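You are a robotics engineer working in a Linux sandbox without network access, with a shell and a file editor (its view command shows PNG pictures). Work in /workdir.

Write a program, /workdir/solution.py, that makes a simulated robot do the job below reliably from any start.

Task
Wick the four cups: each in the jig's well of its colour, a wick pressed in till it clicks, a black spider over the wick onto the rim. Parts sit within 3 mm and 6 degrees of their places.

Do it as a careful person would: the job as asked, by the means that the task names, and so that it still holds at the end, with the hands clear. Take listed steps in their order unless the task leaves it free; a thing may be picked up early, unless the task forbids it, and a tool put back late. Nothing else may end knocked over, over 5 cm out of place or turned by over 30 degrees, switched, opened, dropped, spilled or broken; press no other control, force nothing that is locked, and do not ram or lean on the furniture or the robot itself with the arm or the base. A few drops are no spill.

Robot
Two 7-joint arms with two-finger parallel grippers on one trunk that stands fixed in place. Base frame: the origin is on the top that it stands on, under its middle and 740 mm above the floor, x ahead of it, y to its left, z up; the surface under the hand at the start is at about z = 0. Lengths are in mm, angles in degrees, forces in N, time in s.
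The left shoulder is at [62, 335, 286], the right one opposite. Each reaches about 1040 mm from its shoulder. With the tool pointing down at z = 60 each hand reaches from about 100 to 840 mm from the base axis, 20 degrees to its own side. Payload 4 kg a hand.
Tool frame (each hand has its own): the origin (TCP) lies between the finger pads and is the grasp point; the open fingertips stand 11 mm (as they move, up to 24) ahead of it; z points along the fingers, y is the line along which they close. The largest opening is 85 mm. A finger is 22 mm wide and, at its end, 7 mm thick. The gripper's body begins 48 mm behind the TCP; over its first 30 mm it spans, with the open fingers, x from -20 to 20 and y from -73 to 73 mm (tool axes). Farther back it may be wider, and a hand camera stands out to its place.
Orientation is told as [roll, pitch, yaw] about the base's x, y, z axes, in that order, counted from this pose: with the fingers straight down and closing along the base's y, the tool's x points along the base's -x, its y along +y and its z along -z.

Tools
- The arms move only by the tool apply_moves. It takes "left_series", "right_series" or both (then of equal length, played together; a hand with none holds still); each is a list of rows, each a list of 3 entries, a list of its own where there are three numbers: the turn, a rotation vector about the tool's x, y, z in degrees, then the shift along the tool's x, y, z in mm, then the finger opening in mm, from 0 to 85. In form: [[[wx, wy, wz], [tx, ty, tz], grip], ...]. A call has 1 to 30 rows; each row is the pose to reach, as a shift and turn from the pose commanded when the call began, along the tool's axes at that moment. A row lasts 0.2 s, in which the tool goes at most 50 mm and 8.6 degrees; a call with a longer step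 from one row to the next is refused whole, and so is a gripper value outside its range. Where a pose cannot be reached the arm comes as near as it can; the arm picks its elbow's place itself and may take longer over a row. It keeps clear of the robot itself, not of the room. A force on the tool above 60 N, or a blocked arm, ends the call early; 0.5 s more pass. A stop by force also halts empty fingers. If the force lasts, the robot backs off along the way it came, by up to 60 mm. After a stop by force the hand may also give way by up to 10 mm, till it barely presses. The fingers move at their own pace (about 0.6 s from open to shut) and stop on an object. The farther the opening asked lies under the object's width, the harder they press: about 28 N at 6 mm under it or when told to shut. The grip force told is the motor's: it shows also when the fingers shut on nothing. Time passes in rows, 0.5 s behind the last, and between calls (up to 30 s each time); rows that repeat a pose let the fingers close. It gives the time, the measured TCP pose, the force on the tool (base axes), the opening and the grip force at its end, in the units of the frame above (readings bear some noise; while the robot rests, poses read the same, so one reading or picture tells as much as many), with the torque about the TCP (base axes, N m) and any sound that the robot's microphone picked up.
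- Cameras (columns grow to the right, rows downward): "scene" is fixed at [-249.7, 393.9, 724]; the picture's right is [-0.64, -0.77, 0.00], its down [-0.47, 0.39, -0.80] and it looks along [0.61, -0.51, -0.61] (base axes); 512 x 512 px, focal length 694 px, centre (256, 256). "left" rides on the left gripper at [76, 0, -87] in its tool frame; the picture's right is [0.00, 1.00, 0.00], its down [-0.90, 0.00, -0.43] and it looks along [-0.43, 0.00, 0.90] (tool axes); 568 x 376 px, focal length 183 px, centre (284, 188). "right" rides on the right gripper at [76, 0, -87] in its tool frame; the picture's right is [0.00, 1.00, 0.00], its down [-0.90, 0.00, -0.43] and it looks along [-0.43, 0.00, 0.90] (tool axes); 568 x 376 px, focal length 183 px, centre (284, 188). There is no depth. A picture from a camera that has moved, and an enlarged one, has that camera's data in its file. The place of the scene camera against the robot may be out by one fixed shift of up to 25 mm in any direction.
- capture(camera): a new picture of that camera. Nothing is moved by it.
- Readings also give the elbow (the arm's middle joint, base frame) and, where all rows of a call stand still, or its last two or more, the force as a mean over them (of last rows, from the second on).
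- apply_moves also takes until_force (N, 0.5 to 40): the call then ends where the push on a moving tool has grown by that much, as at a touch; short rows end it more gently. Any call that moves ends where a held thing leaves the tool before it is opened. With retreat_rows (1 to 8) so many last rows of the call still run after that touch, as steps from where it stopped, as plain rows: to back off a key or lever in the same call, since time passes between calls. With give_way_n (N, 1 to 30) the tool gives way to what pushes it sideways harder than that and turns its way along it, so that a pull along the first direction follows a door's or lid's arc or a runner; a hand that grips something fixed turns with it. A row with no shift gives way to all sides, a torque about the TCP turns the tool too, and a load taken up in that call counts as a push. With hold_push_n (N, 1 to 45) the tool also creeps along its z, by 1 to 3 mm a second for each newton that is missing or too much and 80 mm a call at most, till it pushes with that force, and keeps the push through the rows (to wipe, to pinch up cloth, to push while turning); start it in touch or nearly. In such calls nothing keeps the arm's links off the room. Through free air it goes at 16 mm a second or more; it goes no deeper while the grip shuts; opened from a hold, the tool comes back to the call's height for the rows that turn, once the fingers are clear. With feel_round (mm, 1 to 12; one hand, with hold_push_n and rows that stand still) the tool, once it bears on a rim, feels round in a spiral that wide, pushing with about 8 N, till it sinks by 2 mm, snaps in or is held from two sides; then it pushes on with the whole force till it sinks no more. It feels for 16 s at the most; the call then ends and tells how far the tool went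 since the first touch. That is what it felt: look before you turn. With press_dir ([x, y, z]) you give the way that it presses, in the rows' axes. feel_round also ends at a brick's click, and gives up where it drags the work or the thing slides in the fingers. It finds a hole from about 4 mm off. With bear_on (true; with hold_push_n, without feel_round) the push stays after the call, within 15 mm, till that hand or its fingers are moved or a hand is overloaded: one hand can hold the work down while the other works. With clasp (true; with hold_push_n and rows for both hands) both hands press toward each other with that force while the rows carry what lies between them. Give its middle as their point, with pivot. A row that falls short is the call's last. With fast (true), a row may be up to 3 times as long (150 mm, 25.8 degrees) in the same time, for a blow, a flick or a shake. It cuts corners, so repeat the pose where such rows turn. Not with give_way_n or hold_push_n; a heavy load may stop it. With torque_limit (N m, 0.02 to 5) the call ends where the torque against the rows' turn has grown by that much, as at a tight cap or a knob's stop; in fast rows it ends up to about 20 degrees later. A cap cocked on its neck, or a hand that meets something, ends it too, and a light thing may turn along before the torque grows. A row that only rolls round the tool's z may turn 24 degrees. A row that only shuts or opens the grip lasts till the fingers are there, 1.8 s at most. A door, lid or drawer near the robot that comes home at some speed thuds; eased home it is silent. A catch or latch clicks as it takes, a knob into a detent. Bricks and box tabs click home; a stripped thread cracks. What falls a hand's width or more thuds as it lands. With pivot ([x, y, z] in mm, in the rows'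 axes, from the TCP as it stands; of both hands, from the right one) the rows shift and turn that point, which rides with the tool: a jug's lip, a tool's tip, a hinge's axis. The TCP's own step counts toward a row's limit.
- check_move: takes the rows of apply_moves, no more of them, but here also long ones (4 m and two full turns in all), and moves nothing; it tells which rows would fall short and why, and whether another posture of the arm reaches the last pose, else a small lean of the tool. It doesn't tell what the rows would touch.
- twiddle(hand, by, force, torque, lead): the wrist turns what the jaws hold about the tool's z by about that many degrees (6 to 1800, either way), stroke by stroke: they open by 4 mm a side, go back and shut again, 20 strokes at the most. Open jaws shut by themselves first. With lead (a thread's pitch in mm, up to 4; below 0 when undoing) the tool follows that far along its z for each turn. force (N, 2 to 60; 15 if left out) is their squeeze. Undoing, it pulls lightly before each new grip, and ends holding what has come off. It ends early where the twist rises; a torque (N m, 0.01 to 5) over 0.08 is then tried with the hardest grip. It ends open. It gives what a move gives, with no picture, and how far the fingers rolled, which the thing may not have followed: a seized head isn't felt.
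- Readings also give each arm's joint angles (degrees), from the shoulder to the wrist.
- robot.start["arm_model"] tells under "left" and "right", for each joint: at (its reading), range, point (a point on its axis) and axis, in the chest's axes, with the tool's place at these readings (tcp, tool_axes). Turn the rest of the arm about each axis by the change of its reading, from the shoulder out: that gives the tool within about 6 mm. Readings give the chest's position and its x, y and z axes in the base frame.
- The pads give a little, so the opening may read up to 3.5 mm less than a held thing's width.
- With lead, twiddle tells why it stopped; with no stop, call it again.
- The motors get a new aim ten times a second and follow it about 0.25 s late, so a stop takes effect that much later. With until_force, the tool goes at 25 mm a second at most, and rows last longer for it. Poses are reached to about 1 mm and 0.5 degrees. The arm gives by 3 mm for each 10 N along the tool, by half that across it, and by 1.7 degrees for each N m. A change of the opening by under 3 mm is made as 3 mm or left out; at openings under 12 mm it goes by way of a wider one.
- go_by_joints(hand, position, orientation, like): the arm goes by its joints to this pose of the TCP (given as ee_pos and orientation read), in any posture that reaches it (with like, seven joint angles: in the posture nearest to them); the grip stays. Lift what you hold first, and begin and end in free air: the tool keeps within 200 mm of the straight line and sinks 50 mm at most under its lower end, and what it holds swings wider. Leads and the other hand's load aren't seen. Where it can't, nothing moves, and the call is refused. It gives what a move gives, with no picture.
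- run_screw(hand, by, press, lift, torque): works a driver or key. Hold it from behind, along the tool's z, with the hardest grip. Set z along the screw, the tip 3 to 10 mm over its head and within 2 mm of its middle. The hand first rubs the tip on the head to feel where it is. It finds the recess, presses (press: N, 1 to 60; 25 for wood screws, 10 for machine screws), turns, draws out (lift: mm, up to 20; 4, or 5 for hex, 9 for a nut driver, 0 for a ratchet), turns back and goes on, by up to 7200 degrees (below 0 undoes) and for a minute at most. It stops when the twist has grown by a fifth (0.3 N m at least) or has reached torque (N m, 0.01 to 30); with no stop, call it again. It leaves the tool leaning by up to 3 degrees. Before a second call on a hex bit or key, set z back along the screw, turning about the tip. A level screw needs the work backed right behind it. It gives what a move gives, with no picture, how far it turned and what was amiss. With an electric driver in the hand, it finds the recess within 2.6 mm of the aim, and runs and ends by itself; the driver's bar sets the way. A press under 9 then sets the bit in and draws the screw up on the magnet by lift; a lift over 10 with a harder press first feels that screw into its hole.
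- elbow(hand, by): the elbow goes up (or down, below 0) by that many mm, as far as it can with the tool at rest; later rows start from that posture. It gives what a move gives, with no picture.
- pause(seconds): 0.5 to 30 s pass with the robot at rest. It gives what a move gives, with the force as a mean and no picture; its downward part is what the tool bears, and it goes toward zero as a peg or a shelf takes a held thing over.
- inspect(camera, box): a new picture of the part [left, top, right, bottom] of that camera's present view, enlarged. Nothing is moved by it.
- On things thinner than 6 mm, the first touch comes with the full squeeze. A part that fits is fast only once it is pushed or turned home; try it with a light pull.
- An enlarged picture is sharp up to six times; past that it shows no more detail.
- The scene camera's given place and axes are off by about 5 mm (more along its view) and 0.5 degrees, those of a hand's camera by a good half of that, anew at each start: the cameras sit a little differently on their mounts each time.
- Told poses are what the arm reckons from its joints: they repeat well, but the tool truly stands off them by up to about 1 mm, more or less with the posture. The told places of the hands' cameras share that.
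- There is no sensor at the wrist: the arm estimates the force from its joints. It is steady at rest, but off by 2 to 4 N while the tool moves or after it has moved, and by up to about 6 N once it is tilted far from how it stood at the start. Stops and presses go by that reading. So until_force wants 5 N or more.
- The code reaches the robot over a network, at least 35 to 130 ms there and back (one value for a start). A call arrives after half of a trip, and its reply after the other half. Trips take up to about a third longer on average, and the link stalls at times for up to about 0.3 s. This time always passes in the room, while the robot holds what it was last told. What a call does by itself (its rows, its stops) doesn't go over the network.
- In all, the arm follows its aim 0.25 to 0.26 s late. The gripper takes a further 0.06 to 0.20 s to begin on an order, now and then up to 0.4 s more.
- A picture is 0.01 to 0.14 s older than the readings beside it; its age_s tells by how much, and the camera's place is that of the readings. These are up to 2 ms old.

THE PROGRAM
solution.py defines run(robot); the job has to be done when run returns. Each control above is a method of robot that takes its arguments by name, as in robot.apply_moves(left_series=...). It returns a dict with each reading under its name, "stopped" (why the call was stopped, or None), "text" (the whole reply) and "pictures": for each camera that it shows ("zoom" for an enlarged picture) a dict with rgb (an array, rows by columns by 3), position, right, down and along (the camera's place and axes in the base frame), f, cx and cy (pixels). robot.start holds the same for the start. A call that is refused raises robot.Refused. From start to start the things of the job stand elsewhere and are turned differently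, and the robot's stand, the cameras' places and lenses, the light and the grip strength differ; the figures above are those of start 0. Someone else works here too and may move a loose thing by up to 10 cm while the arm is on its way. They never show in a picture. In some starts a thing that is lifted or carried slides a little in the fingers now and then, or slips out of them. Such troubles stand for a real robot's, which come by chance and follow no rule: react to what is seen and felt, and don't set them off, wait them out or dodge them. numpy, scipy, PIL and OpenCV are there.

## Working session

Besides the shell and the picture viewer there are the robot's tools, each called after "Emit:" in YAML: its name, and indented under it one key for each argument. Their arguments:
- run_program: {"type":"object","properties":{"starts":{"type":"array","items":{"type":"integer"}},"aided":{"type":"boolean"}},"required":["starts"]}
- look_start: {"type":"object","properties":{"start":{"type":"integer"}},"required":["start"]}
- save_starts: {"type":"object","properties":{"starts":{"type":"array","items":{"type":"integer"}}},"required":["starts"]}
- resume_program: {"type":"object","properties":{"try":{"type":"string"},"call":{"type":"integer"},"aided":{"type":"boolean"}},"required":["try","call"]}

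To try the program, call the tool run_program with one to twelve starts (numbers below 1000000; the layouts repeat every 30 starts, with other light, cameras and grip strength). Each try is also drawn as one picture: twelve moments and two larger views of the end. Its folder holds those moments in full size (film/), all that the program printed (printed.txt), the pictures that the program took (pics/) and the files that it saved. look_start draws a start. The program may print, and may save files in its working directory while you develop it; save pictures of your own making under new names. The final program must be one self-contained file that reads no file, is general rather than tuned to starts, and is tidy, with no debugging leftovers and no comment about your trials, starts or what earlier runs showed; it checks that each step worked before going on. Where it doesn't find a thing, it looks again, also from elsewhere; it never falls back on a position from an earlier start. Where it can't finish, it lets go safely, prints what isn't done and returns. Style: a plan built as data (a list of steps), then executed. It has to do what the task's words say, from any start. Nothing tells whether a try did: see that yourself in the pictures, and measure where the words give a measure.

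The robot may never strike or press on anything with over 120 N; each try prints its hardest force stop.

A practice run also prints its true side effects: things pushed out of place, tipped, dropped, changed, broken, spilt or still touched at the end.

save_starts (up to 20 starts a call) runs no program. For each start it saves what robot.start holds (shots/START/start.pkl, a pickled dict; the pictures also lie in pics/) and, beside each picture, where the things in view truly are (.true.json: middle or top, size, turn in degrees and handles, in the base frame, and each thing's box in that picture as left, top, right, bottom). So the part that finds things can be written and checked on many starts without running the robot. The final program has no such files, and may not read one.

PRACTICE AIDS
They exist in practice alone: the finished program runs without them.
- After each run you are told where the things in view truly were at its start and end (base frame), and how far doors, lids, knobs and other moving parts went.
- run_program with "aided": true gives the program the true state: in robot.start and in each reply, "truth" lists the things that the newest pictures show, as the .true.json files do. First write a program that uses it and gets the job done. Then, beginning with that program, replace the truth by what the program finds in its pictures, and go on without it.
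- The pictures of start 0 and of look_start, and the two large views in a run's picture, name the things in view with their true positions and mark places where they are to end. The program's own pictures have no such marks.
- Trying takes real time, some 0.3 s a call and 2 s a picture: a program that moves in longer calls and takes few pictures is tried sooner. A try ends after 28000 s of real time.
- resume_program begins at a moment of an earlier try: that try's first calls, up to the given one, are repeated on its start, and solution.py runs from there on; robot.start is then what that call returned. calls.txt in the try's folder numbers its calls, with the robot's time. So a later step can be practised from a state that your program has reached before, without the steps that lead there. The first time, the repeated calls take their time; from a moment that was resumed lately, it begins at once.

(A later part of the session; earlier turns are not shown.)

```bash
cd /workdir; wc -l dev/src/*.py; cat dev/build.sh; cat dev/src/10_head.py dev/src/20_motion.py
```

```text
  135 dev/src/10_head.py
  268 dev/src/20_motion.py
  410 dev/src/30_vision.py
  274 dev/src/35_things.py
  116 dev/src/40_poses.py
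  130 dev/src/45_table.py
  441 dev/src/50_job.py
 1774 total
#!/bin/sh
# usage: build.sh [extra dev files]; with no argument the clean program
cd /workdir && cat dev/src/*.py "$@" > solution.py && python3 -m py_compile solution.py && wc -l solution.py
"""Wick four candle cups: cups into their wells, wicks clicked in, spiders onto the rims.

Lengths are in mm, angles in degrees, forces in N; places are in the robot's base frame.
A tool attitude is told as a heading (the way its camera side faces) and a tilt (about the
line along which the fingers close, the camera side going down).
"""
from dataclasses import dataclass, field, replace
from functools import lru_cache
from itertools import permutations, product

import cv2
import numpy as np
from scipy import ndimage, optimize
from scipy.spatial.transform import Rotation

# The jig, in its own frame: x along the row of wells, y away from the labels.
JIG_HALF = (162.0, 52.0)
JIG_TOP = 32.0
WELL_X = (-117.0, -39.0, 39.0, 117.0)
WELL_Y = 8.0
WELL_FLOOR = 14.0
LABEL_Y = -38.0
LABEL_HALF = (22.0, 9.0)

# The parts; heights count from a part's foot.
BOARD_TOP = 8.0
BOARD_HALVES = ((90.0, 90.0), (110.0, 100.0))
CUP_RADIUS, CUP_HEIGHT = 26.0, 60.0
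WICK_RADIUS, WICK_HEIGHT = 10.0, 92.0
SPIDER_RADIUS, SPIDER_HEIGHT = 30.0, 25.0
RIM = WELL_FLOOR + CUP_HEIGHT
WICK_SEAT = 19.0
SPIDER_SEAT = RIM - 7.0

# The leaflet leans back on its stand.
LEAFLET_HALF, LEAFLET_TOP, LEAFLET_LEAN = 210.0, 265.0, 0.5

# The work takes up the boards and at least this area; farther from it than the margins there may be walls.
LEAST_WORK_AREA = np.array([[150.0, -335.0, 0.0], [395.0, 335.0, 0.0]])
MARGIN_AHEAD, MARGIN_ASIDE = 255.0, 215.0

# The robot.
UPPER_ARM, FOREARM, WRIST = 420.8, 314.5, 309.5
SHOULDER = {"left": np.array([62.0, 335.0, 286.0]), "right": np.array([62.0, -335.0, 286.0])}
PARKING = {"left": np.array([330.0, 420.0, 330.0]), "right": np.array([330.0, -420.0, 330.0])}
OTHER = {"left": "right", "right": "left"}
FINGERS_DOWN = np.diag([-1.0, 1.0, -1.0])
UP = np.array([0.0, 0.0, 1.0])

# Heights: of a hand that surveys the table, of empty fingers on their way, and of a carried part's foot.
HIGH, FREE_AIR, CARRY_HEIGHT = 330.0, 130.0, 30.0

# How awkward a pose has to be for it to be worth setting a part down on the way.
DETOUR = 60.0


class Setback(Exception):
    """A step did not work out; it may be tried anew."""


def wrap(angle, period=360.0):
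    return (angle + period / 2) % period - period / 2


def along(angle):
    """Level unit vector(s) of a heading."""
    angle = np.radians(angle)
    return np.stack([np.cos(angle), np.sin(angle), np.zeros_like(angle)], -1)


def bearing(vector):
    return float(np.degrees(np.arctan2(vector[1], vector[0])))


def turn(rotvec):
    return Rotation.from_rotvec(rotvec, degrees=True).as_matrix()


def spin(angle):
    return turn([0.0, 0.0, angle])


def attitude(heading, tilt=0.0):
    return spin(heading - 180.0) @ turn([0.0, -tilt, 0.0]) @ FINGERS_DOWN


def angle_between(a, b):
    """Of two unit vectors."""
    return float(np.degrees(np.arccos(np.clip(a @ b, -1.0, 1.0))))


def apart(a, b):
    """Level distance between two places."""
    return float(np.hypot(a[0] - b[0], a[1] - b[1]))


@dataclass
class Pose:
    """A place and axes (the columns of R)."""
    p: np.ndarray
    R: np.ndarray = field(default_factory=lambda: np.eye(3))

    def __matmul__(self, other):
        return Pose(self.p + self.R @ other.p, self.R @ other.R)

    def inverse(self):
        return Pose(-self.R.T @ self.p, self.R.T)

    def points(self, local):
        return np.asarray(local, float) @ self.R.T + self.p

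    def shifted(self, by):
        return Pose(self.p + by, self.R)

    def at_height(self, z):
        return Pose(np.array([self.p[0], self.p[1], z]), self.R)

    def offset_to(self, other):
        """Turn and shift, along this pose's axes, that lead to the other pose."""
        return (Rotation.from_matrix(self.R.T @ other.R).as_rotvec(degrees=True),
                self.R.T @ (other.p - self.p))

    @property
    def yaw(self):
        return bearing(self.R[:, 0])

    @property
    def lean(self):
        return angle_between(self.R[:, 2], UP)


def upright(x, y, z, yaw=0.0):
    return Pose(np.array([x, y, z], float), spin(yaw))


# ---------------------------------------------------------------- reach and clearance

def fingertip(opening):
    """How far the fingertips stand ahead of the TCP."""
    return min(24.0, np.sqrt(57.15 ** 2 - (opening / 2 - 4.9) ** 2) - 32.0)


def to_wrist(side, pose):
    return pose.p - WRIST * pose.R[:, 2] - SHOULDER[side]


def least_height(side, pose):
    """How high the tool has to be for the wrist to keep its distance from the shoulder."""
    x, y, z = to_wrist(side, pose)
    lack = 264.0 ** 2 - x ** 2 - y ** 2
    return pose.p[2] - z + np.sqrt(lack) if lack > 0 else -np.inf


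def strain(side, pose):
    """How awkward a pose is for an arm with its elbow up; infinite if it is out of reach or near the parked arm."""
    span = to_wrist(side, pose)
    reach, radius = np.linalg.norm(span), np.hypot(span[0], span[1])
    gap = min(apart(point, place[OTHER[side]])
              for point in (pose.p, SHOULDER[side] + span) for place in (SHOULDER, PARKING))
    if np.hypot(radius, max(span[2], 0.0)) < 258.0 or reach > 715.0 or gap < 155.0:
        return np.inf
    ahead = span / reach
    across = np.cross(UP, ahead)
    across /= np.linalg.norm(across)
    part = (reach ** 2 + UPPER_ARM ** 2 - FOREARM ** 2) / (2 * reach)
    elbow = part * ahead + np.sqrt(UPPER_ARM ** 2 - part ** 2) * np.cross(ahead, across)
    hinge = np.cross((span - elbow) / FOREARM, pose.R[:, 2])
    bend = np.degrees(np.arctan2(np.linalg.norm(hinge), (span - elbow) @ pose.R[:, 2] / FOREARM))
    twist = np.degrees(np.arctan2(np.linalg.norm(np.cross(across, hinge)), across @ hinge))
    roll = np.degrees(np.arctan2(hinge @ pose.R[:, 0], -hinge @ pose.R[:, 1]))
    if not 12.0 < bend < 110.0 or twist > 100.0 or abs(roll) > 135.0:
        return np.inf
    excesses = (270.0 - reach, 0.3 * (reach - 670.0), 0.2 * (200.0 - radius), 0.3 * (185.0 - gap),
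                22.0 - bend, bend - 100.0)
    return sum(max(0.0, excess) for excess in excesses) + (twist / 30.0) ** 2 + (roll / 50.0) ** 2


def block(x, y, z, step=8.0):
    """Points that fill a box given by its three ranges."""
    axes = [np.linspace(lo, hi, int(np.ceil((hi - lo) / step)) + 1) for lo, hi in (x, y, z)]
    return np.stack(np.meshgrid(*axes), -1).reshape(-1, 3)


def disc(radius):
    return cv2.getStructuringElement(cv2.MORPH_ELLIPSE, (2 * int(radius) + 1,) * 2)


@lru_cache(maxsize=None)
def hand_points(opening):
    """Points in the tool frame that outline the fingers, the gripper, its camera and the wrist."""
    tip, inner = fingertip(opening), opening / 2
    finger = np.vstack([block((-11, 11), (inner, inner + 7), (tip - 8, tip)),
                        block((-8, 8), (inner + 7, inner + 14), (tip - 38, tip - 10)),
                        block((-14, 14), (inner + 10, inner + 31), (tip - 70, tip - 45), 10)])
    return np.vstack([finger, finger * [1, -1, 1],
                      block((-20, 20), (-62, 62), (-78, -48), 14),
                      block((58, 94), (-16, 16), (-105, -69), 12),
                      block((-45, 85), (-48, 48), (-190, -130), 33),
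                      block((-40, 40), (-40, 40), (-350, -230), 40)])


class Room:
    """A map of how high things stand on the table, drawn from convex solids and the floors of hollows."""
    CELL, CORNER, SIZE = 2.0, np.array([-200.0, -1000.0]), np.array([600, 1000])

    def __init__(self, solids, hollows=()):
        self.maps = {0: np.zeros(self.SIZE[::-1], np.float32)}
        for solid in sorted(solids, key=lambda solid: solid[:, 2].max()) + list(hollows):
            cv2.fillConvexPoly(self.maps[0], cv2.convexHull(self.cells(solid)), float(solid[:, 2].max()))

    def cells(self, points):
        return np.clip(np.rint((points[..., :2] - self.CORNER) / self.CELL), 0, self.SIZE - 1).astype(np.int32)

    def ground(self, points, margin=0):
        """The height of the highest thing within a margin of each point; for a margin below 0, of the lowest."""
        if margin not in self.maps:
            spread = cv2.dilate if margin > 0 else cv2.erode
            self.maps[margin] = spread(self.maps[0], disc(abs(margin) / self.CELL))
        cells = self.cells(points)
        return self.maps[margin][cells[..., 1], cells[..., 0]]

    def rise(self, points, margin, level=0.0):
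        """How far the points must go up to clear, by a margin, all that stands above a level."""
        ground = self.ground(points, margin)
        return float(np.max(np.where(ground > level, ground + margin, -np.inf) - points[:, 2]))


# ---------------------------------------------------------------- moving

def subdivide(path, step, angle_step=7.5):
    """Poses along path(0..1), close enough together to be rows of a move."""
    for count in range(1, 400):
        poses = [path(k / count) for k in range(count + 1)]
        steps = [a.offset_to(b) for a, b in zip(poses, poses[1:])]
        if all(np.linalg.norm(w) <= angle_step and np.linalg.norm(t) <= step for w, t in steps):
            break
    return poses[1:]


def line(start, end, step=40.0):
    w, _ = start.offset_to(end)
    return subdivide(lambda s: Pose(start.p + s * (end.p - start.p), start.R @ turn(s * w)), step)


class Arm:
    """One arm: its readings, the pose it was last told, and its ways of moving."""

    def __init__(self, robot, side):
        self.robot, self.side = robot, side
        self.heard = []
        self.note(robot.start)
        self.aim = self.pose
        self.parking = Pose(PARKING[side], attitude(0.0))
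        self.parked_joints = None
        self.opening = 85.0     # as last told
        self.holds = None       # a part, with its pose in the tool frame
        self.release = 85.0     # the opening that lets go of it
        self.camera = Camera(self)

    @property
    def grips(self):
        """Whether the fingers are closed on the part that they should hold."""
        return self.holds is not None and self.holds.kind.squeeze + 1.5 < self.width < self.holds.kind.width + 3.0

    @property
    def load(self):
        """The held part, with its pose in the base frame."""
        return replace(self.holds, pose=self.pose @ self.holds.pose)

    def note(self, reply):
        def read(name):
            return np.array(reply[f"{self.side}_{name}"], float)
        R = Rotation.from_euler("xyz", read("orientation"), degrees=True).as_matrix()
        self.pose = Pose(read("ee_pos"), R @ FINGERS_DOWN)
        self.force, self.joints, self.elbow = read("force"), read("joint angles"), read("elbow")
        self.width = float(read("width"))
        self.stopped = reply["stopped"]
        if reply.get("heard"):
            self.heard.append(str(reply["heard"]))

    def follow(self, poses, **options):
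        """Pass through the poses; tells whether the last one was reached."""
        for first in range(0, len(poses), 30):
            part = poses[first:first + 30]
            rows = [[w.tolist(), t.tolist(), self.opening]
                    for w, t in (self.aim.offset_to(pose) for pose in part)]
            reply = self.robot.apply_moves(**{f"{self.side}_series": rows}, **options)
            self.note(reply)
            self.aim = part[-1]
            fell_short = any("out of reach" in key for key in reply)
            if self.stopped or fell_short:
                self.aim = self.pose
                return False
        return True

    def pass_through(self, poses):
        if not self.follow(poses):
            raise Setback(f"the {self.side} hand: {self.stopped or 'out of reach'}")

    def go(self, pose, step=35.0):
        """Go straight to a pose through free air."""
        if max(np.linalg.norm(part) for part in self.aim.offset_to(pose)) > 0.05:
            self.pass_through(line(self.aim, pose, step))

    def rest(self):
        self.note(self.robot.pause(seconds=0.5))

    def settle(self, pose):
        """Go to a pose and take out the error that the readings show."""
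        self.go(pose, step=20.0)
        for _ in range(2):
            self.rest()
            error = pose.p - self.pose.p
            if np.linalg.norm(error) < 0.4:
                break
            self.go(self.aim.shifted(error))

    def feel(self, shift, force=7.0):
        """Move slowly by a shift until the hand meets something; tells whether it ended early."""
        return not self.follow(line(self.aim, self.aim.shifted(shift), 5.0), until_force=force)

    def grip(self, opening):
        self.opening = float(opening)
        self.follow([self.aim])

    def outward(self, place):
        return bearing(np.asarray(place) - SHOULDER[self.side])

    def polar(self, pose):
        """The wrist's distance and bearing from the shoulder, and the tool's height and attitude."""
        span = to_wrist(self.side, pose)
        heading = bearing(pose.R[:, 1]) + 90.0
        tilt = np.degrees(np.arctan2(-pose.R[2, 0], -pose.R[2, 2]))
        return np.array([np.hypot(span[0], span[1]), bearing(span), pose.p[2],
                         wrap(heading - bearing(span)), tilt])

    def arc(self, start, end, step=35.0):
        """A way round the shoulder on which the wrist never rolls through its limit."""
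        a, b = self.polar(start), self.polar(end)
        roll = self.joints[6] * (1.0 if self.side == "left" else -1.0)
        if abs(a[3]) > 120.0 and abs(roll) > 100.0 and a[3] * roll > 0:
            a[3] -= 360.0 * np.sign(a[3])

        def plain(q):
            R = attitude(q[1] + q[3], q[4])
            return Pose(SHOULDER[self.side] + q[0] * along(q[1]) + WRIST * R[:, 2], R).at_height(q[2])
        rests = [plain(a).offset_to(start), plain(b).offset_to(end)]

        def path(s):
            w, t = ((1 - s) * u + s * v for u, v in zip(*rests))
            return plain(a + s * (b - a)) @ Pose(t, turn(w))
        return subdivide(path, step)

    def manages(self, start, end):
        """Whether the way from one pose to another lies within reach."""
        way = self.arc(start.shifted(UP * 50.0), end.shifted(UP * 50.0), 60.0)
        return all(strain(self.side, pose.at_height(max(pose.p[2], least_height(self.side, pose)))) < np.inf
                   for pose in way)

    def travel(self, goal, room):
        """Go to a pose over whatever stands in the way; a held part is carried slowly and low."""
        points, floor, step = hand_points(self.opening), FREE_AIR, 35.0
        if self.holds:
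            slide = self.holds.kind.slide
            points, floor, step = np.vstack([points, self.holds.corners + UP * slide]), CARRY_HEIGHT - slide, 16.0

        def height(pose):
            placed = pose.points(points)
            rise = max(room.rise(placed, 12), floor - placed[:, 2].min())
            return max(pose.p[2] + rise, least_height(self.side, pose), min(self.aim.p[2], goal.p[2]))
        way = [self.aim] + self.arc(self.aim, goal, step)
        needed = np.array([height(pose) for pose in way])
        needed[[0, -1]] = np.maximum(needed[[0, -1]], [self.aim.p[2], goal.p[2]])
        rows_apart = np.abs(np.subtract.outer(np.arange(len(way)), np.arange(len(way))))
        heights = np.max(needed - 0.8 * step * np.maximum(rows_apart - 1, 0), axis=1)
        way = [pose.at_height(z) for pose, z in zip(way, heights)]
        self.go(way[0], step)
        self.pass_through(way[1:])
        self.keep_elbow_up()
        self.go(goal, step)

    def unfold(self):
        """Go from where the hand starts to its parking place."""
        self.go(self.aim.at_height(max(self.aim.p[2], HIGH + 10.0)))
        self.pass_through(self.arc(self.aim, self.parking))
        self.keep_elbow_up()
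        self.parked_joints = self.joints

    def park(self, room):
        """Go to the parking place; if the arm has got into a corner, by its joints."""
        self.opening = 85.0
        try:
            self.travel(self.parking, room)
        except Setback:
            self.note(self.robot.go_by_joints(hand=self.side, position=self.parking.p.tolist(),
                                              orientation=[0.0, 0.0, 180.0], like=self.parked_joints.tolist()))
            self.aim = self.pose

    def keep_elbow_up(self):
        aside = np.cross(along(bearing(to_wrist(self.side, self.pose))), self.elbow - SHOULDER[self.side])[2]
        if abs(aside) > 110.0:
            self.note(self.robot.elbow(hand=self.side, by=120.0))
            self.aim = self.pose
```

```bash
cd /workdir; cat dev/src/30_vision.py
```

```text
# ---------------------------------------------------------------- shapes

def ring(radius, z, x=0.0, y=0.0):
    """A closed level circle."""
    return radius * along(np.linspace(0.0, 360.0, 41)) + [x, y, z]


def rectangle(half, z, x=0.0, y=0.0):
    corners = np.array([[1, 1, 0], [-1, 1, 0], [-1, -1, 0], [1, -1, 0], [1, 1, 0]])
    return corners * [half[0], half[1], 0.0] + [x, y, z]


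def lathe(*profile):
    """The corners of a convex round body with the given (radius, z) profile."""
    return np.vstack([ring(radius, z)[:-1] for radius, z in profile])


def box(x, y, z):
    return np.array([[a, b, c] for a in x for b in y for c in z], float)


def dots(curve, spacing):
    """Evenly spaced points of a curve, and its direction at each."""
    length = np.append(0.0, np.cumsum(np.linalg.norm(np.diff(curve, axis=0), axis=1)))
    count = max(2, int(length[-1] / spacing))
    at = (np.arange(count) + 0.5) * length[-1] / count
    piece = np.searchsorted(length, at) - 1
    direction = (curve[piece + 1] - curve[piece]) / np.diff(length)[piece, None]
    return curve[piece] + direction * (at - length[piece])[:, None], direction


def any_edge(step):
    return np.linalg.norm(step, axis=-1)


def dark_inside(step):
    return step[..., 0]


def bright_inside(step):
    return -step[..., 0]


def colour_edge(step):
    return np.linalg.norm(step * [0.55, 1.0, 1.0], axis=-1)


@dataclass
class Shape:
    """Convex solids whose joint silhouette shows, and closed curves that show from above.

    contrast tells how much a step of colour, from inside to outside, looks like its edge.
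    """
    solids: list
    marks: list
    contrast: callable
    spacing: float

    def placed(self, pose):
        return [pose.points(solid) for solid in self.solids]


def gripper_solids(opening):
    """Convex solids in the tool frame that cover what the hand's camera sees of the gripper."""
    tip, inner = fingertip(opening), opening / 2
    knuckle = box((-16, 16), (inner - 1, inner + 25), (tip - 43, tip - 60))
    finger = [box((-12, 12), (inner - 0.5, inner + 9), (tip + 1, tip - 43)),
              np.vstack([box((-9, 9), (inner + 5, inner + 15), (tip - 8,)),
                         box((-15, 15), (inner + 5, inner + 28), (tip - 45,))]),
              np.vstack([knuckle, box((-21, 21), (5, 50), (-85, -100))]),
              np.vstack([knuckle, box((-15, 15), (50, 75), (-65, -100))])]
    return finger + [solid * [1, -1, 1] for solid in finger] + [box((-38, 38), (-45, 45), (-66, -130))]


# ---------------------------------------------------------------- pictures

TO_SHADE_AND_HUE = np.array([[1 / 3, 1 / 3, 1 / 3], [0.71, -0.71, 0.0], [0.41, 0.41, -0.82]], np.float32)


class View:
    """A picture with its camera and the solids that block its sight.

    Colours are logarithms (shade and two hue axes), so that shadow and colour cast only add to them.
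    """

    def __init__(self, picture, mount, blinds=()):
        axes = np.column_stack([picture[name] for name in ("right", "down", "along")])
        self.told = Pose(np.array(picture["position"], float), axes)
        self.eye = self.told @ mount
        self.f, self.middle = float(picture["f"]), np.array([picture["cx"], picture["cy"]], float)
        rgb = np.asarray(picture["rgb"], np.float32)
        self.size = np.array(rgb.shape[1::-1])
        rgb = rgb * (190.0 / max(float(np.percentile(rgb, 80)), 4.0))
        grain = float(np.median(np.abs(rgb - cv2.GaussianBlur(rgb, (0, 0), 1.5))))
        self.blur = float(np.clip(0.5 + 0.13 * grain, 0.7, 2.2))
        self.colour = np.log(cv2.GaussianBlur(rgb, (0, 0), self.blur) + 25.0) @ TO_SHADE_AND_HUE.T
        self.faint = 0.04 + 0.006 * grain
        self.open = np.ones(rgb.shape[:2], np.uint8)
        for solid in blinds:
            if self.depth(solid).max() > 10.0:
                hull = cv2.convexHull(np.clip(self.project(solid), -2e4, 2e4).astype(np.int32))
                cv2.fillConvexPoly(self.open, hull, 0)

    def depth(self, points):
        return (points - self.eye.p) @ self.eye.R[:, 2]

    def project(self, points):
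        local = (points - self.eye.p) @ self.eye.R
        return self.middle + self.f * local[..., :2] / np.maximum(local[..., 2:], 5.0)

    def scale(self, points):
        """Pixels to the millimetre."""
        return self.f / np.maximum(self.depth(points), 5.0)

    def read(self, pixels, image=None):
        grid = np.clip(pixels - 0.5, -9.0, 9e3).astype(np.float32).reshape(len(pixels), -1, 2)
        values = cv2.remap(self.colour if image is None else image, grid, None, cv2.INTER_LINEAR,
                           borderMode=cv2.BORDER_REPLICATE)
        return values.reshape(pixels.shape[:-1] + values.shape[2:])

    def shows(self, pixels):
        inside = np.all((pixels > 3.0) & (pixels < self.size - 3.0), axis=-1)
        column, row = np.moveaxis(np.clip(pixels, 0, self.size - 1).astype(int), -1, 0)
        return inside & (self.open[row, column] > 0)

    def colour_at(self, points):
        """The middle colour at those of the points that show, or None."""
        pixels = self.project(points)
        seen = self.shows(pixels)
        return np.median(self.read(pixels[seen]), axis=0) if seen.sum() >= 3 else None

    def outline(self, shape, pose):
        """The shape's edge points that show (in its own frame), their normals in the picture,
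        and the share of its outline that they make up."""
        hulls = [solid[cv2.convexHull(self.project(pose.points(solid)).astype(np.float32),
                                      returnPoints=False)[:, 0]] for solid in shape.solids]
        above = pose.inverse().points(self.eye.p)[2]
        curves = ([np.vstack([hull, hull[:1]]) for hull in hulls]
                  + [mark for mark in shape.marks if above > mark[0, 2]])
        polygons = [self.project(pose.points(curve)) for curve in curves]
        found, whole = [], 0
        for index, (curve, polygon) in enumerate(zip(curves, polygons)):
            points, direction = dots(curve, shape.spacing)
            pixels = self.project(pose.points(points))
            tangent = self.project(pose.points(points + 0.1 * direction)) - pixels
            sense = np.sign(cv2.contourArea(polygon.astype(np.float32), oriented=True))
            normals = sense * tangent[:, ::-1] * [1, -1] / (np.linalg.norm(tangent, axis=1)[:, None] + 1e-9)
            free = np.ones(len(points), bool)
            for other in range(len(hulls)):
                if index < len(hulls) and other != index:
                    free &= ~enclosed(pixels + 2.0 * normals, polygons[other])
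            whole += free.sum()
            free &= self.shows(pixels) & self.shows(pixels + 3.0 * normals)
            found.append(np.hstack([points, normals])[free])
        found = np.vstack(found)
        return found[:, :3], found[:, 3:], len(found) / max(whole, 1)

    def edges(self, points, normals, reach, contrast, keep=5):
        """The likeliest edges across each outline point: their offsets in pixels, and weights."""
        half = int(np.ceil(reach * np.median(self.scale(points)))) + 3
        offsets = np.arange(-half, half + 1.0)
        probes = self.project(points)[:, None] + offsets[:, None] * normals[:, None]
        profile = self.read(probes)
        strength = contrast(profile[:, 2:] - profile[:, :-2]) * (0.6 + 0.6 * self.blur)
        before, here, after = strength[:, :-2], strength[:, 1:-1], strength[:, 2:]
        peak = (here > before) & (here >= after) & (here > 0) & self.shows(probes[:, 2:-2])
        place = offsets[2:-2] + 0.5 * (before - after) / np.minimum(before - 2 * here + after, -1e-6)
        weight = peak * here ** 2 / (here ** 2 + self.faint ** 2)
        best = np.argsort(-weight, axis=1)[:, :keep]
        return np.take_along_axis(place * peak, best, 1), np.take_along_axis(weight, best, 1)


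class Camera:
    """The camera on a hand."""

    def __init__(self, arm):
        self.arm = arm
        self.mount = Pose(np.zeros(3))
        self.whole = View(self.picture(), self.mount)
        self.place = arm.pose.inverse() @ self.whole.told

    def picture(self, box=None):
        robot, side = self.arm.robot, self.arm.side
        if box is None:
            return robot.capture(camera=side)["pictures"][side]
        return robot.inspect(camera=side, box=box)["pictures"]["zoom"]

    def look(self, points=None, blinds=()):
        """A view, enlarged on the points if there are any; a dim one is the mean of several pictures."""
        self.arm.rest()
        box = None
        if points is not None:
            self.whole.eye = self.arm.pose @ self.place @ self.mount
            pixels = self.whole.project(points)
            low = np.clip(pixels.min(0) - 8.0, 0.0, self.whole.size - 60.0)
            high = np.clip(pixels.max(0) + 8.0, low + 40.0, self.whole.size)
            box = [int(value) for value in (*low, *high)]
        pictures = [self.picture(box)]
        if np.percentile(pictures[0]["rgb"], 80) < 60:
            pictures += [self.picture(box) for _ in range(3)]
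        mean = dict(pictures[0], rgb=np.mean([picture["rgb"] for picture in pictures], axis=0))
        gripper = [self.arm.pose.points(solid) for solid in gripper_solids(self.arm.width)]
        return View(mean, self.mount, gripper + list(blinds))


def enclosed(points, polygon):
    """Which points lie in a closed convex polygon."""
    side, to = np.diff(polygon, axis=0), points[:, None] - polygon[:-1]
    cross = side[:, 0] * to[..., 1] - side[:, 1] * to[..., 0]
    return np.all(cross >= 0, axis=1) | np.all(cross <= 0, axis=1)


# ---------------------------------------------------------------- fitting a shape to pictures

@dataclass
class Sighting:
    """A fitted pose, the share of its visible outline that lies on edges, the share that is
    visible, and for each view the matched points, normals, pixels and weights."""
    pose: Pose
    support: float = 0.0
    seen: float = 0.0
    matches: list = field(default_factory=list)


def freedom(x=0.0, y=0.0, z=0.0, roll=0.0, pitch=0.0, yaw=0.0):
    """How far a pose may be off, along and about the axes of a frame."""
    return np.array([x, y, z, roll, pitch, yaw], float)


def nudged(pose, frame, change):
    """The pose shifted along, and turned about, the axes of a frame."""
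    return frame @ Pose(change[:3], turn(change[3:])) @ frame.inverse() @ pose


def consensus(slopes, offsets, weights, blur, drift, spread, rng):
    """The change, in units of the prior's spread, that lays most outline points on an edge."""
    def agreement(changes, width):
        miss = offsets - (changes @ slopes.T)[..., None]
        return miss, weights * np.exp(-0.5 * (miss / (width * blur[:, None])) ** 2)

    def merit(changes, width):
        return (agreement(changes, width)[1].max(-1).mean(-1)
                - 0.004 * np.sum((changes + drift) ** 2, axis=1))
    changes = rng.uniform(-1.0, 1.0, (600 if spread > 0.5 else 60, len(drift))) * 1.6 * spread
    changes[0] = 0.0
    width = max(1.0, 0.25 * spread * np.median(np.linalg.norm(slopes, axis=1) / blur))
    changes = changes[np.argsort(-merit(changes, width))[:12]]
    for width in np.geomspace(width, 1.0, 8):
        miss, fit = agreement(changes, width)
        fit = fit / (fit.sum(-1, keepdims=True) + 0.15) / (width * blur[:, None]) ** 2 / 4.0
        normal = np.einsum("sn,ni,nj->sij", fit.sum(-1), slopes, slopes) + np.eye(len(drift))
        pull = (fit * miss).sum(-1) @ slopes - changes - drift
        changes = changes + np.linalg.solve(normal, pull[..., None])[..., 0]
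    best = changes[np.argmax(merit(changes, 1.0))]
    return best, agreement(best[None], 1.0)[1][0]


def fit(shape, guess, views, leeway, frame=None):
    """Lay a shape's outline on the edges in the views, starting from a guess with that leeway."""
    frame = frame or Pose(guess.p)
    axes = np.diag(leeway)[leeway > 0]
    drift, rng = np.zeros(len(axes)), np.random.default_rng(0)
    sighting = Sighting(guess)
    for spread in (1.0, 0.3, 0.1):
        pose, rows, shares = sighting.pose, [], []
        for view in views:
            points, normals, share = view.outline(shape, pose)
            shares.append(share)
            if len(points) < 12:
                continue
            pixels, scale = view.project(pose.points(points)), view.scale(pose.points(points))
            moved = [nudged(guess, frame, drift @ axes + 0.05 * axis).points(points) for axis in axes]
            slopes = 20.0 * np.sum((view.project(np.array(moved)) - pixels) * normals, axis=-1).T
            reach = 1.0 + 1.8 * spread * np.percentile(np.linalg.norm(slopes, axis=1) / scale, 80)
            offsets, weights = view.edges(pose.points(points), normals, reach, shape.contrast)
            blur = np.hypot(0.55 + 0.2 * view.blur, 0.25 * scale)
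            rows.append((slopes, offsets, weights, blur, (view, points, normals, pixels)))
        if not rows:
            return Sighting(guess)
        change, agreed = consensus(*(np.concatenate([row[k] for row in rows]) for k in range(4)),
                                   drift, spread, rng)
        drift = drift + change
        sighting = Sighting(nudged(guess, frame, drift @ axes), float(agreed.max(1).mean()), max(shares))
    for (_, offsets, _, _, (view, points, normals, pixels)), part in zip(
            rows, np.split(agreed, np.cumsum([len(row[0]) for row in rows]))):
        chosen = np.take_along_axis(offsets, part.argmax(1)[:, None], 1)
        sighting.matches.append((view, points, normals, pixels + chosen * normals, part.max(1)))
    return sighting


def likely_places(view, curves, level, centre, radius, pixel, yaws, count):
    """Where level curves lie best on a view's edges, for a thing standing at that level."""
    steps = np.arange(-radius, radius + pixel, pixel)
    x, y = np.meshgrid(centre[0] + steps, centre[1] + steps)
    ground = np.stack([x, y, np.full_like(x, level + np.vstack(curves)[:, 2].mean())], -1)
    pixels = view.project(ground)
    shown = view.shows(pixels) & (view.depth(ground) > 30.0)
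    if not shown.any():
        return []
    shrink = pixel * float(np.median(view.scale(ground[shown])))
    top = view.read(pixels, cv2.GaussianBlur(view.colour, (0, 0), max(0.3, 0.5 * shrink)))
    gx, gy = (cv2.Sobel(top, -1, a, 1 - a) / 4.0 for a in (1, 0))
    power = (np.sum(gx ** 2 + gy ** 2, -1) + view.faint ** 2) / (cv2.erode(shown.astype(np.uint8), None) + 1e-9)
    fields = [(np.sum(gx ** 2 - gy ** 2, -1) / power).astype(np.float32),
              (np.sum(2 * gx * gy, -1) / power).astype(np.float32)]
    points, direction = (np.vstack(part) for part in zip(*(dots(curve, pixel) for curve in curves)))
    half = int(np.linalg.norm(points[:, :2], axis=1).max() / pixel) + 2
    best, best_yaw = np.zeros(x.shape, np.float32), np.zeros(x.shape)
    for yaw in yaws:
        column, row = np.rint(points @ spin(yaw).T / pixel + half).astype(int).T[:2]
        across = 2 * (np.arctan2(direction[:, 1], direction[:, 0]) + np.radians(yaw + 90.0))
        score = np.zeros_like(best)
        for edge_field, wave in zip(fields, (np.cos(across), np.sin(across))):
            kernel = np.zeros((2 * half + 1,) * 2, np.float32)
            np.add.at(kernel, (row, column), wave / len(points))
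            score += cv2.filter2D(edge_field, -1, kernel, borderType=cv2.BORDER_CONSTANT)
        best_yaw[score > best] = yaw
        best = np.maximum(best, score)
    rows, columns = np.nonzero((best == ndimage.maximum_filter(best, 7)) & (best > 0.12))
    order = np.argsort(-best[rows, columns])[:count]
    return [upright(x[r, c], y[r, c], level, best_yaw[r, c]) for r, c in zip(rows[order], columns[order])]


def relief(view, radius, sign):
    """How much brighter (sign 1) or darker (sign -1) each pixel is than what lies within a radius of it."""
    return cv2.morphologyEx(sign * view.colour[..., 0], cv2.MORPH_TOPHAT, disc(radius))


def pale_line(view, scale):
    return relief(view, 4.5 * scale, 1.0) / 0.15


def dark_bar(view, scale):
    return relief(view, 13.0 * scale, -1.0) / 0.55


def painted_rim(view, scale):
    change = cv2.morphologyEx(view.colour[..., 1:], cv2.MORPH_GRADIENT, np.ones((3, 3), np.uint8))
    return np.maximum(pale_line(view, scale), np.linalg.norm(change, axis=-1) / 0.12)


@dataclass
class Skeleton:
    """Points of a thing that stand out in a filtered picture (core), points beside it that do not (halo),
    and points that it can rest on (feet)."""
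    likeness: callable
    core: np.ndarray
    halo: np.ndarray
    feet: np.ndarray


def likely_poses(skeleton, views, centre, radius, room):
    """Poses around a place, the likeliest first, in which a thing rests on something and matches all views."""
    rng, middle, images = np.random.default_rng(0), skeleton.core.mean(0), []
    for view in views:
        image = np.where(view.open > 0, np.minimum(skeleton.likeness(view, view.scale(centre)), 1.0), 0.3)
        image[[0, -1]] = image[:, [0, -1]] = 0.3
        images.append(cv2.GaussianBlur(image.astype(np.float32), (0, 0), 0.8))

    def likeness(points):
        pixels = [np.clip(view.project(points), 0, view.size - 1).astype(int) for view in views]
        return np.mean([image[at[..., 1], at[..., 0]] for image, at in zip(images, pixels)], axis=0)

    def merit(R, p):
        core, halo, feet = ((points - middle) @ R.transpose(0, 2, 1) + p[:, None]
                            for points in (skeleton.core, skeleton.halo, skeleton.feet))
        sunk = np.max(room.ground(feet, -2) - feet[..., 2], axis=1)
        afloat = np.min(feet[..., 2] - room.ground(feet, 4), axis=1)
        return (likeness(core).mean(1) - 0.6 * likeness(halo).sum(1) / max(1, len(skeleton.halo))
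                - 0.03 * np.maximum(np.maximum(sunk, afloat) - 3.0, 0.0) - (R[:, 2, 2] < -0.7))
    spots = rng.uniform([*centre[:2] - radius, 0.0], [*centre[:2] + radius, 115.0], (1000000, 3))
    spots = spots[np.argsort(-likeness(spots))[:int(55 * radius)]].repeat(20, axis=0)
    R = Rotation.from_quat(rng.normal(size=(len(spots), 4))).as_matrix()
    p = spots - np.einsum("nij,nj->ni", R, rng.choice(skeleton.core, len(R)) - middle)
    merits = np.concatenate([merit(*batch) for batch in zip(np.array_split(R, 10), np.array_split(p, 10))])
    for keep, spread in ((2000, 2.0), (800, 1.5), (300, 1.0), (100, 0.5)):
        order = np.argsort(-merits)
        _, firsts = np.unique(np.rint(np.c_[p / 10.0, 1.5 * R[:, :, 2]][order]), axis=0, return_index=True)
        best = order[np.sort(firsts)[:keep]]
        R, p, merits = R[best], p[best], merits[best]
        for _ in range(24000 // keep):
            step = spread * rng.normal(size=(2, len(R), 3)) * rng.random((2, len(R), 1))
            new_R, new_p = turn(5.0 * step[0]) @ R, p + 2.5 * step[1]
            new_merits = merit(new_R, new_p)
            better = new_merits > merits
            R[better], p[better], merits[better] = new_R[better], new_p[better], new_merits[better]
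    return [Pose(p[k] - R[k] @ middle, R[k]) for k in np.argsort(-merits)]


def true_mount(sightings):
    """How a camera sits on its mount, and where the jig stands, from several sightings of the jig."""
    matches = [match for sighting in sightings for match in sighting.matches]
    rough = sightings[-1].pose

    def unpack(q):
        return (Pose(3.0 * q[:3], turn(0.4 * q[3:6])),
                upright(*(rough.p[:2] + 10.0 * q[6:8]), 0.0, rough.yaw + 2.0 * q[8]))

    def misses(q):
        mount, jig = unpack(q)
        parts = [q]
        for view, points, normals, pixels, weights in matches:
            view.eye = view.told @ mount
            miss = np.sum((view.project(jig.points(points)) - pixels) * normals, axis=1)
            parts.append(weights * miss / view.scale(jig.points(points)))
        return np.concatenate(parts)
    solution = optimize.least_squares(misses, np.zeros(9), loss="soft_l1")
    return *unpack(solution.x), float(np.sqrt(np.mean(solution.fun[9:] ** 2)))
```

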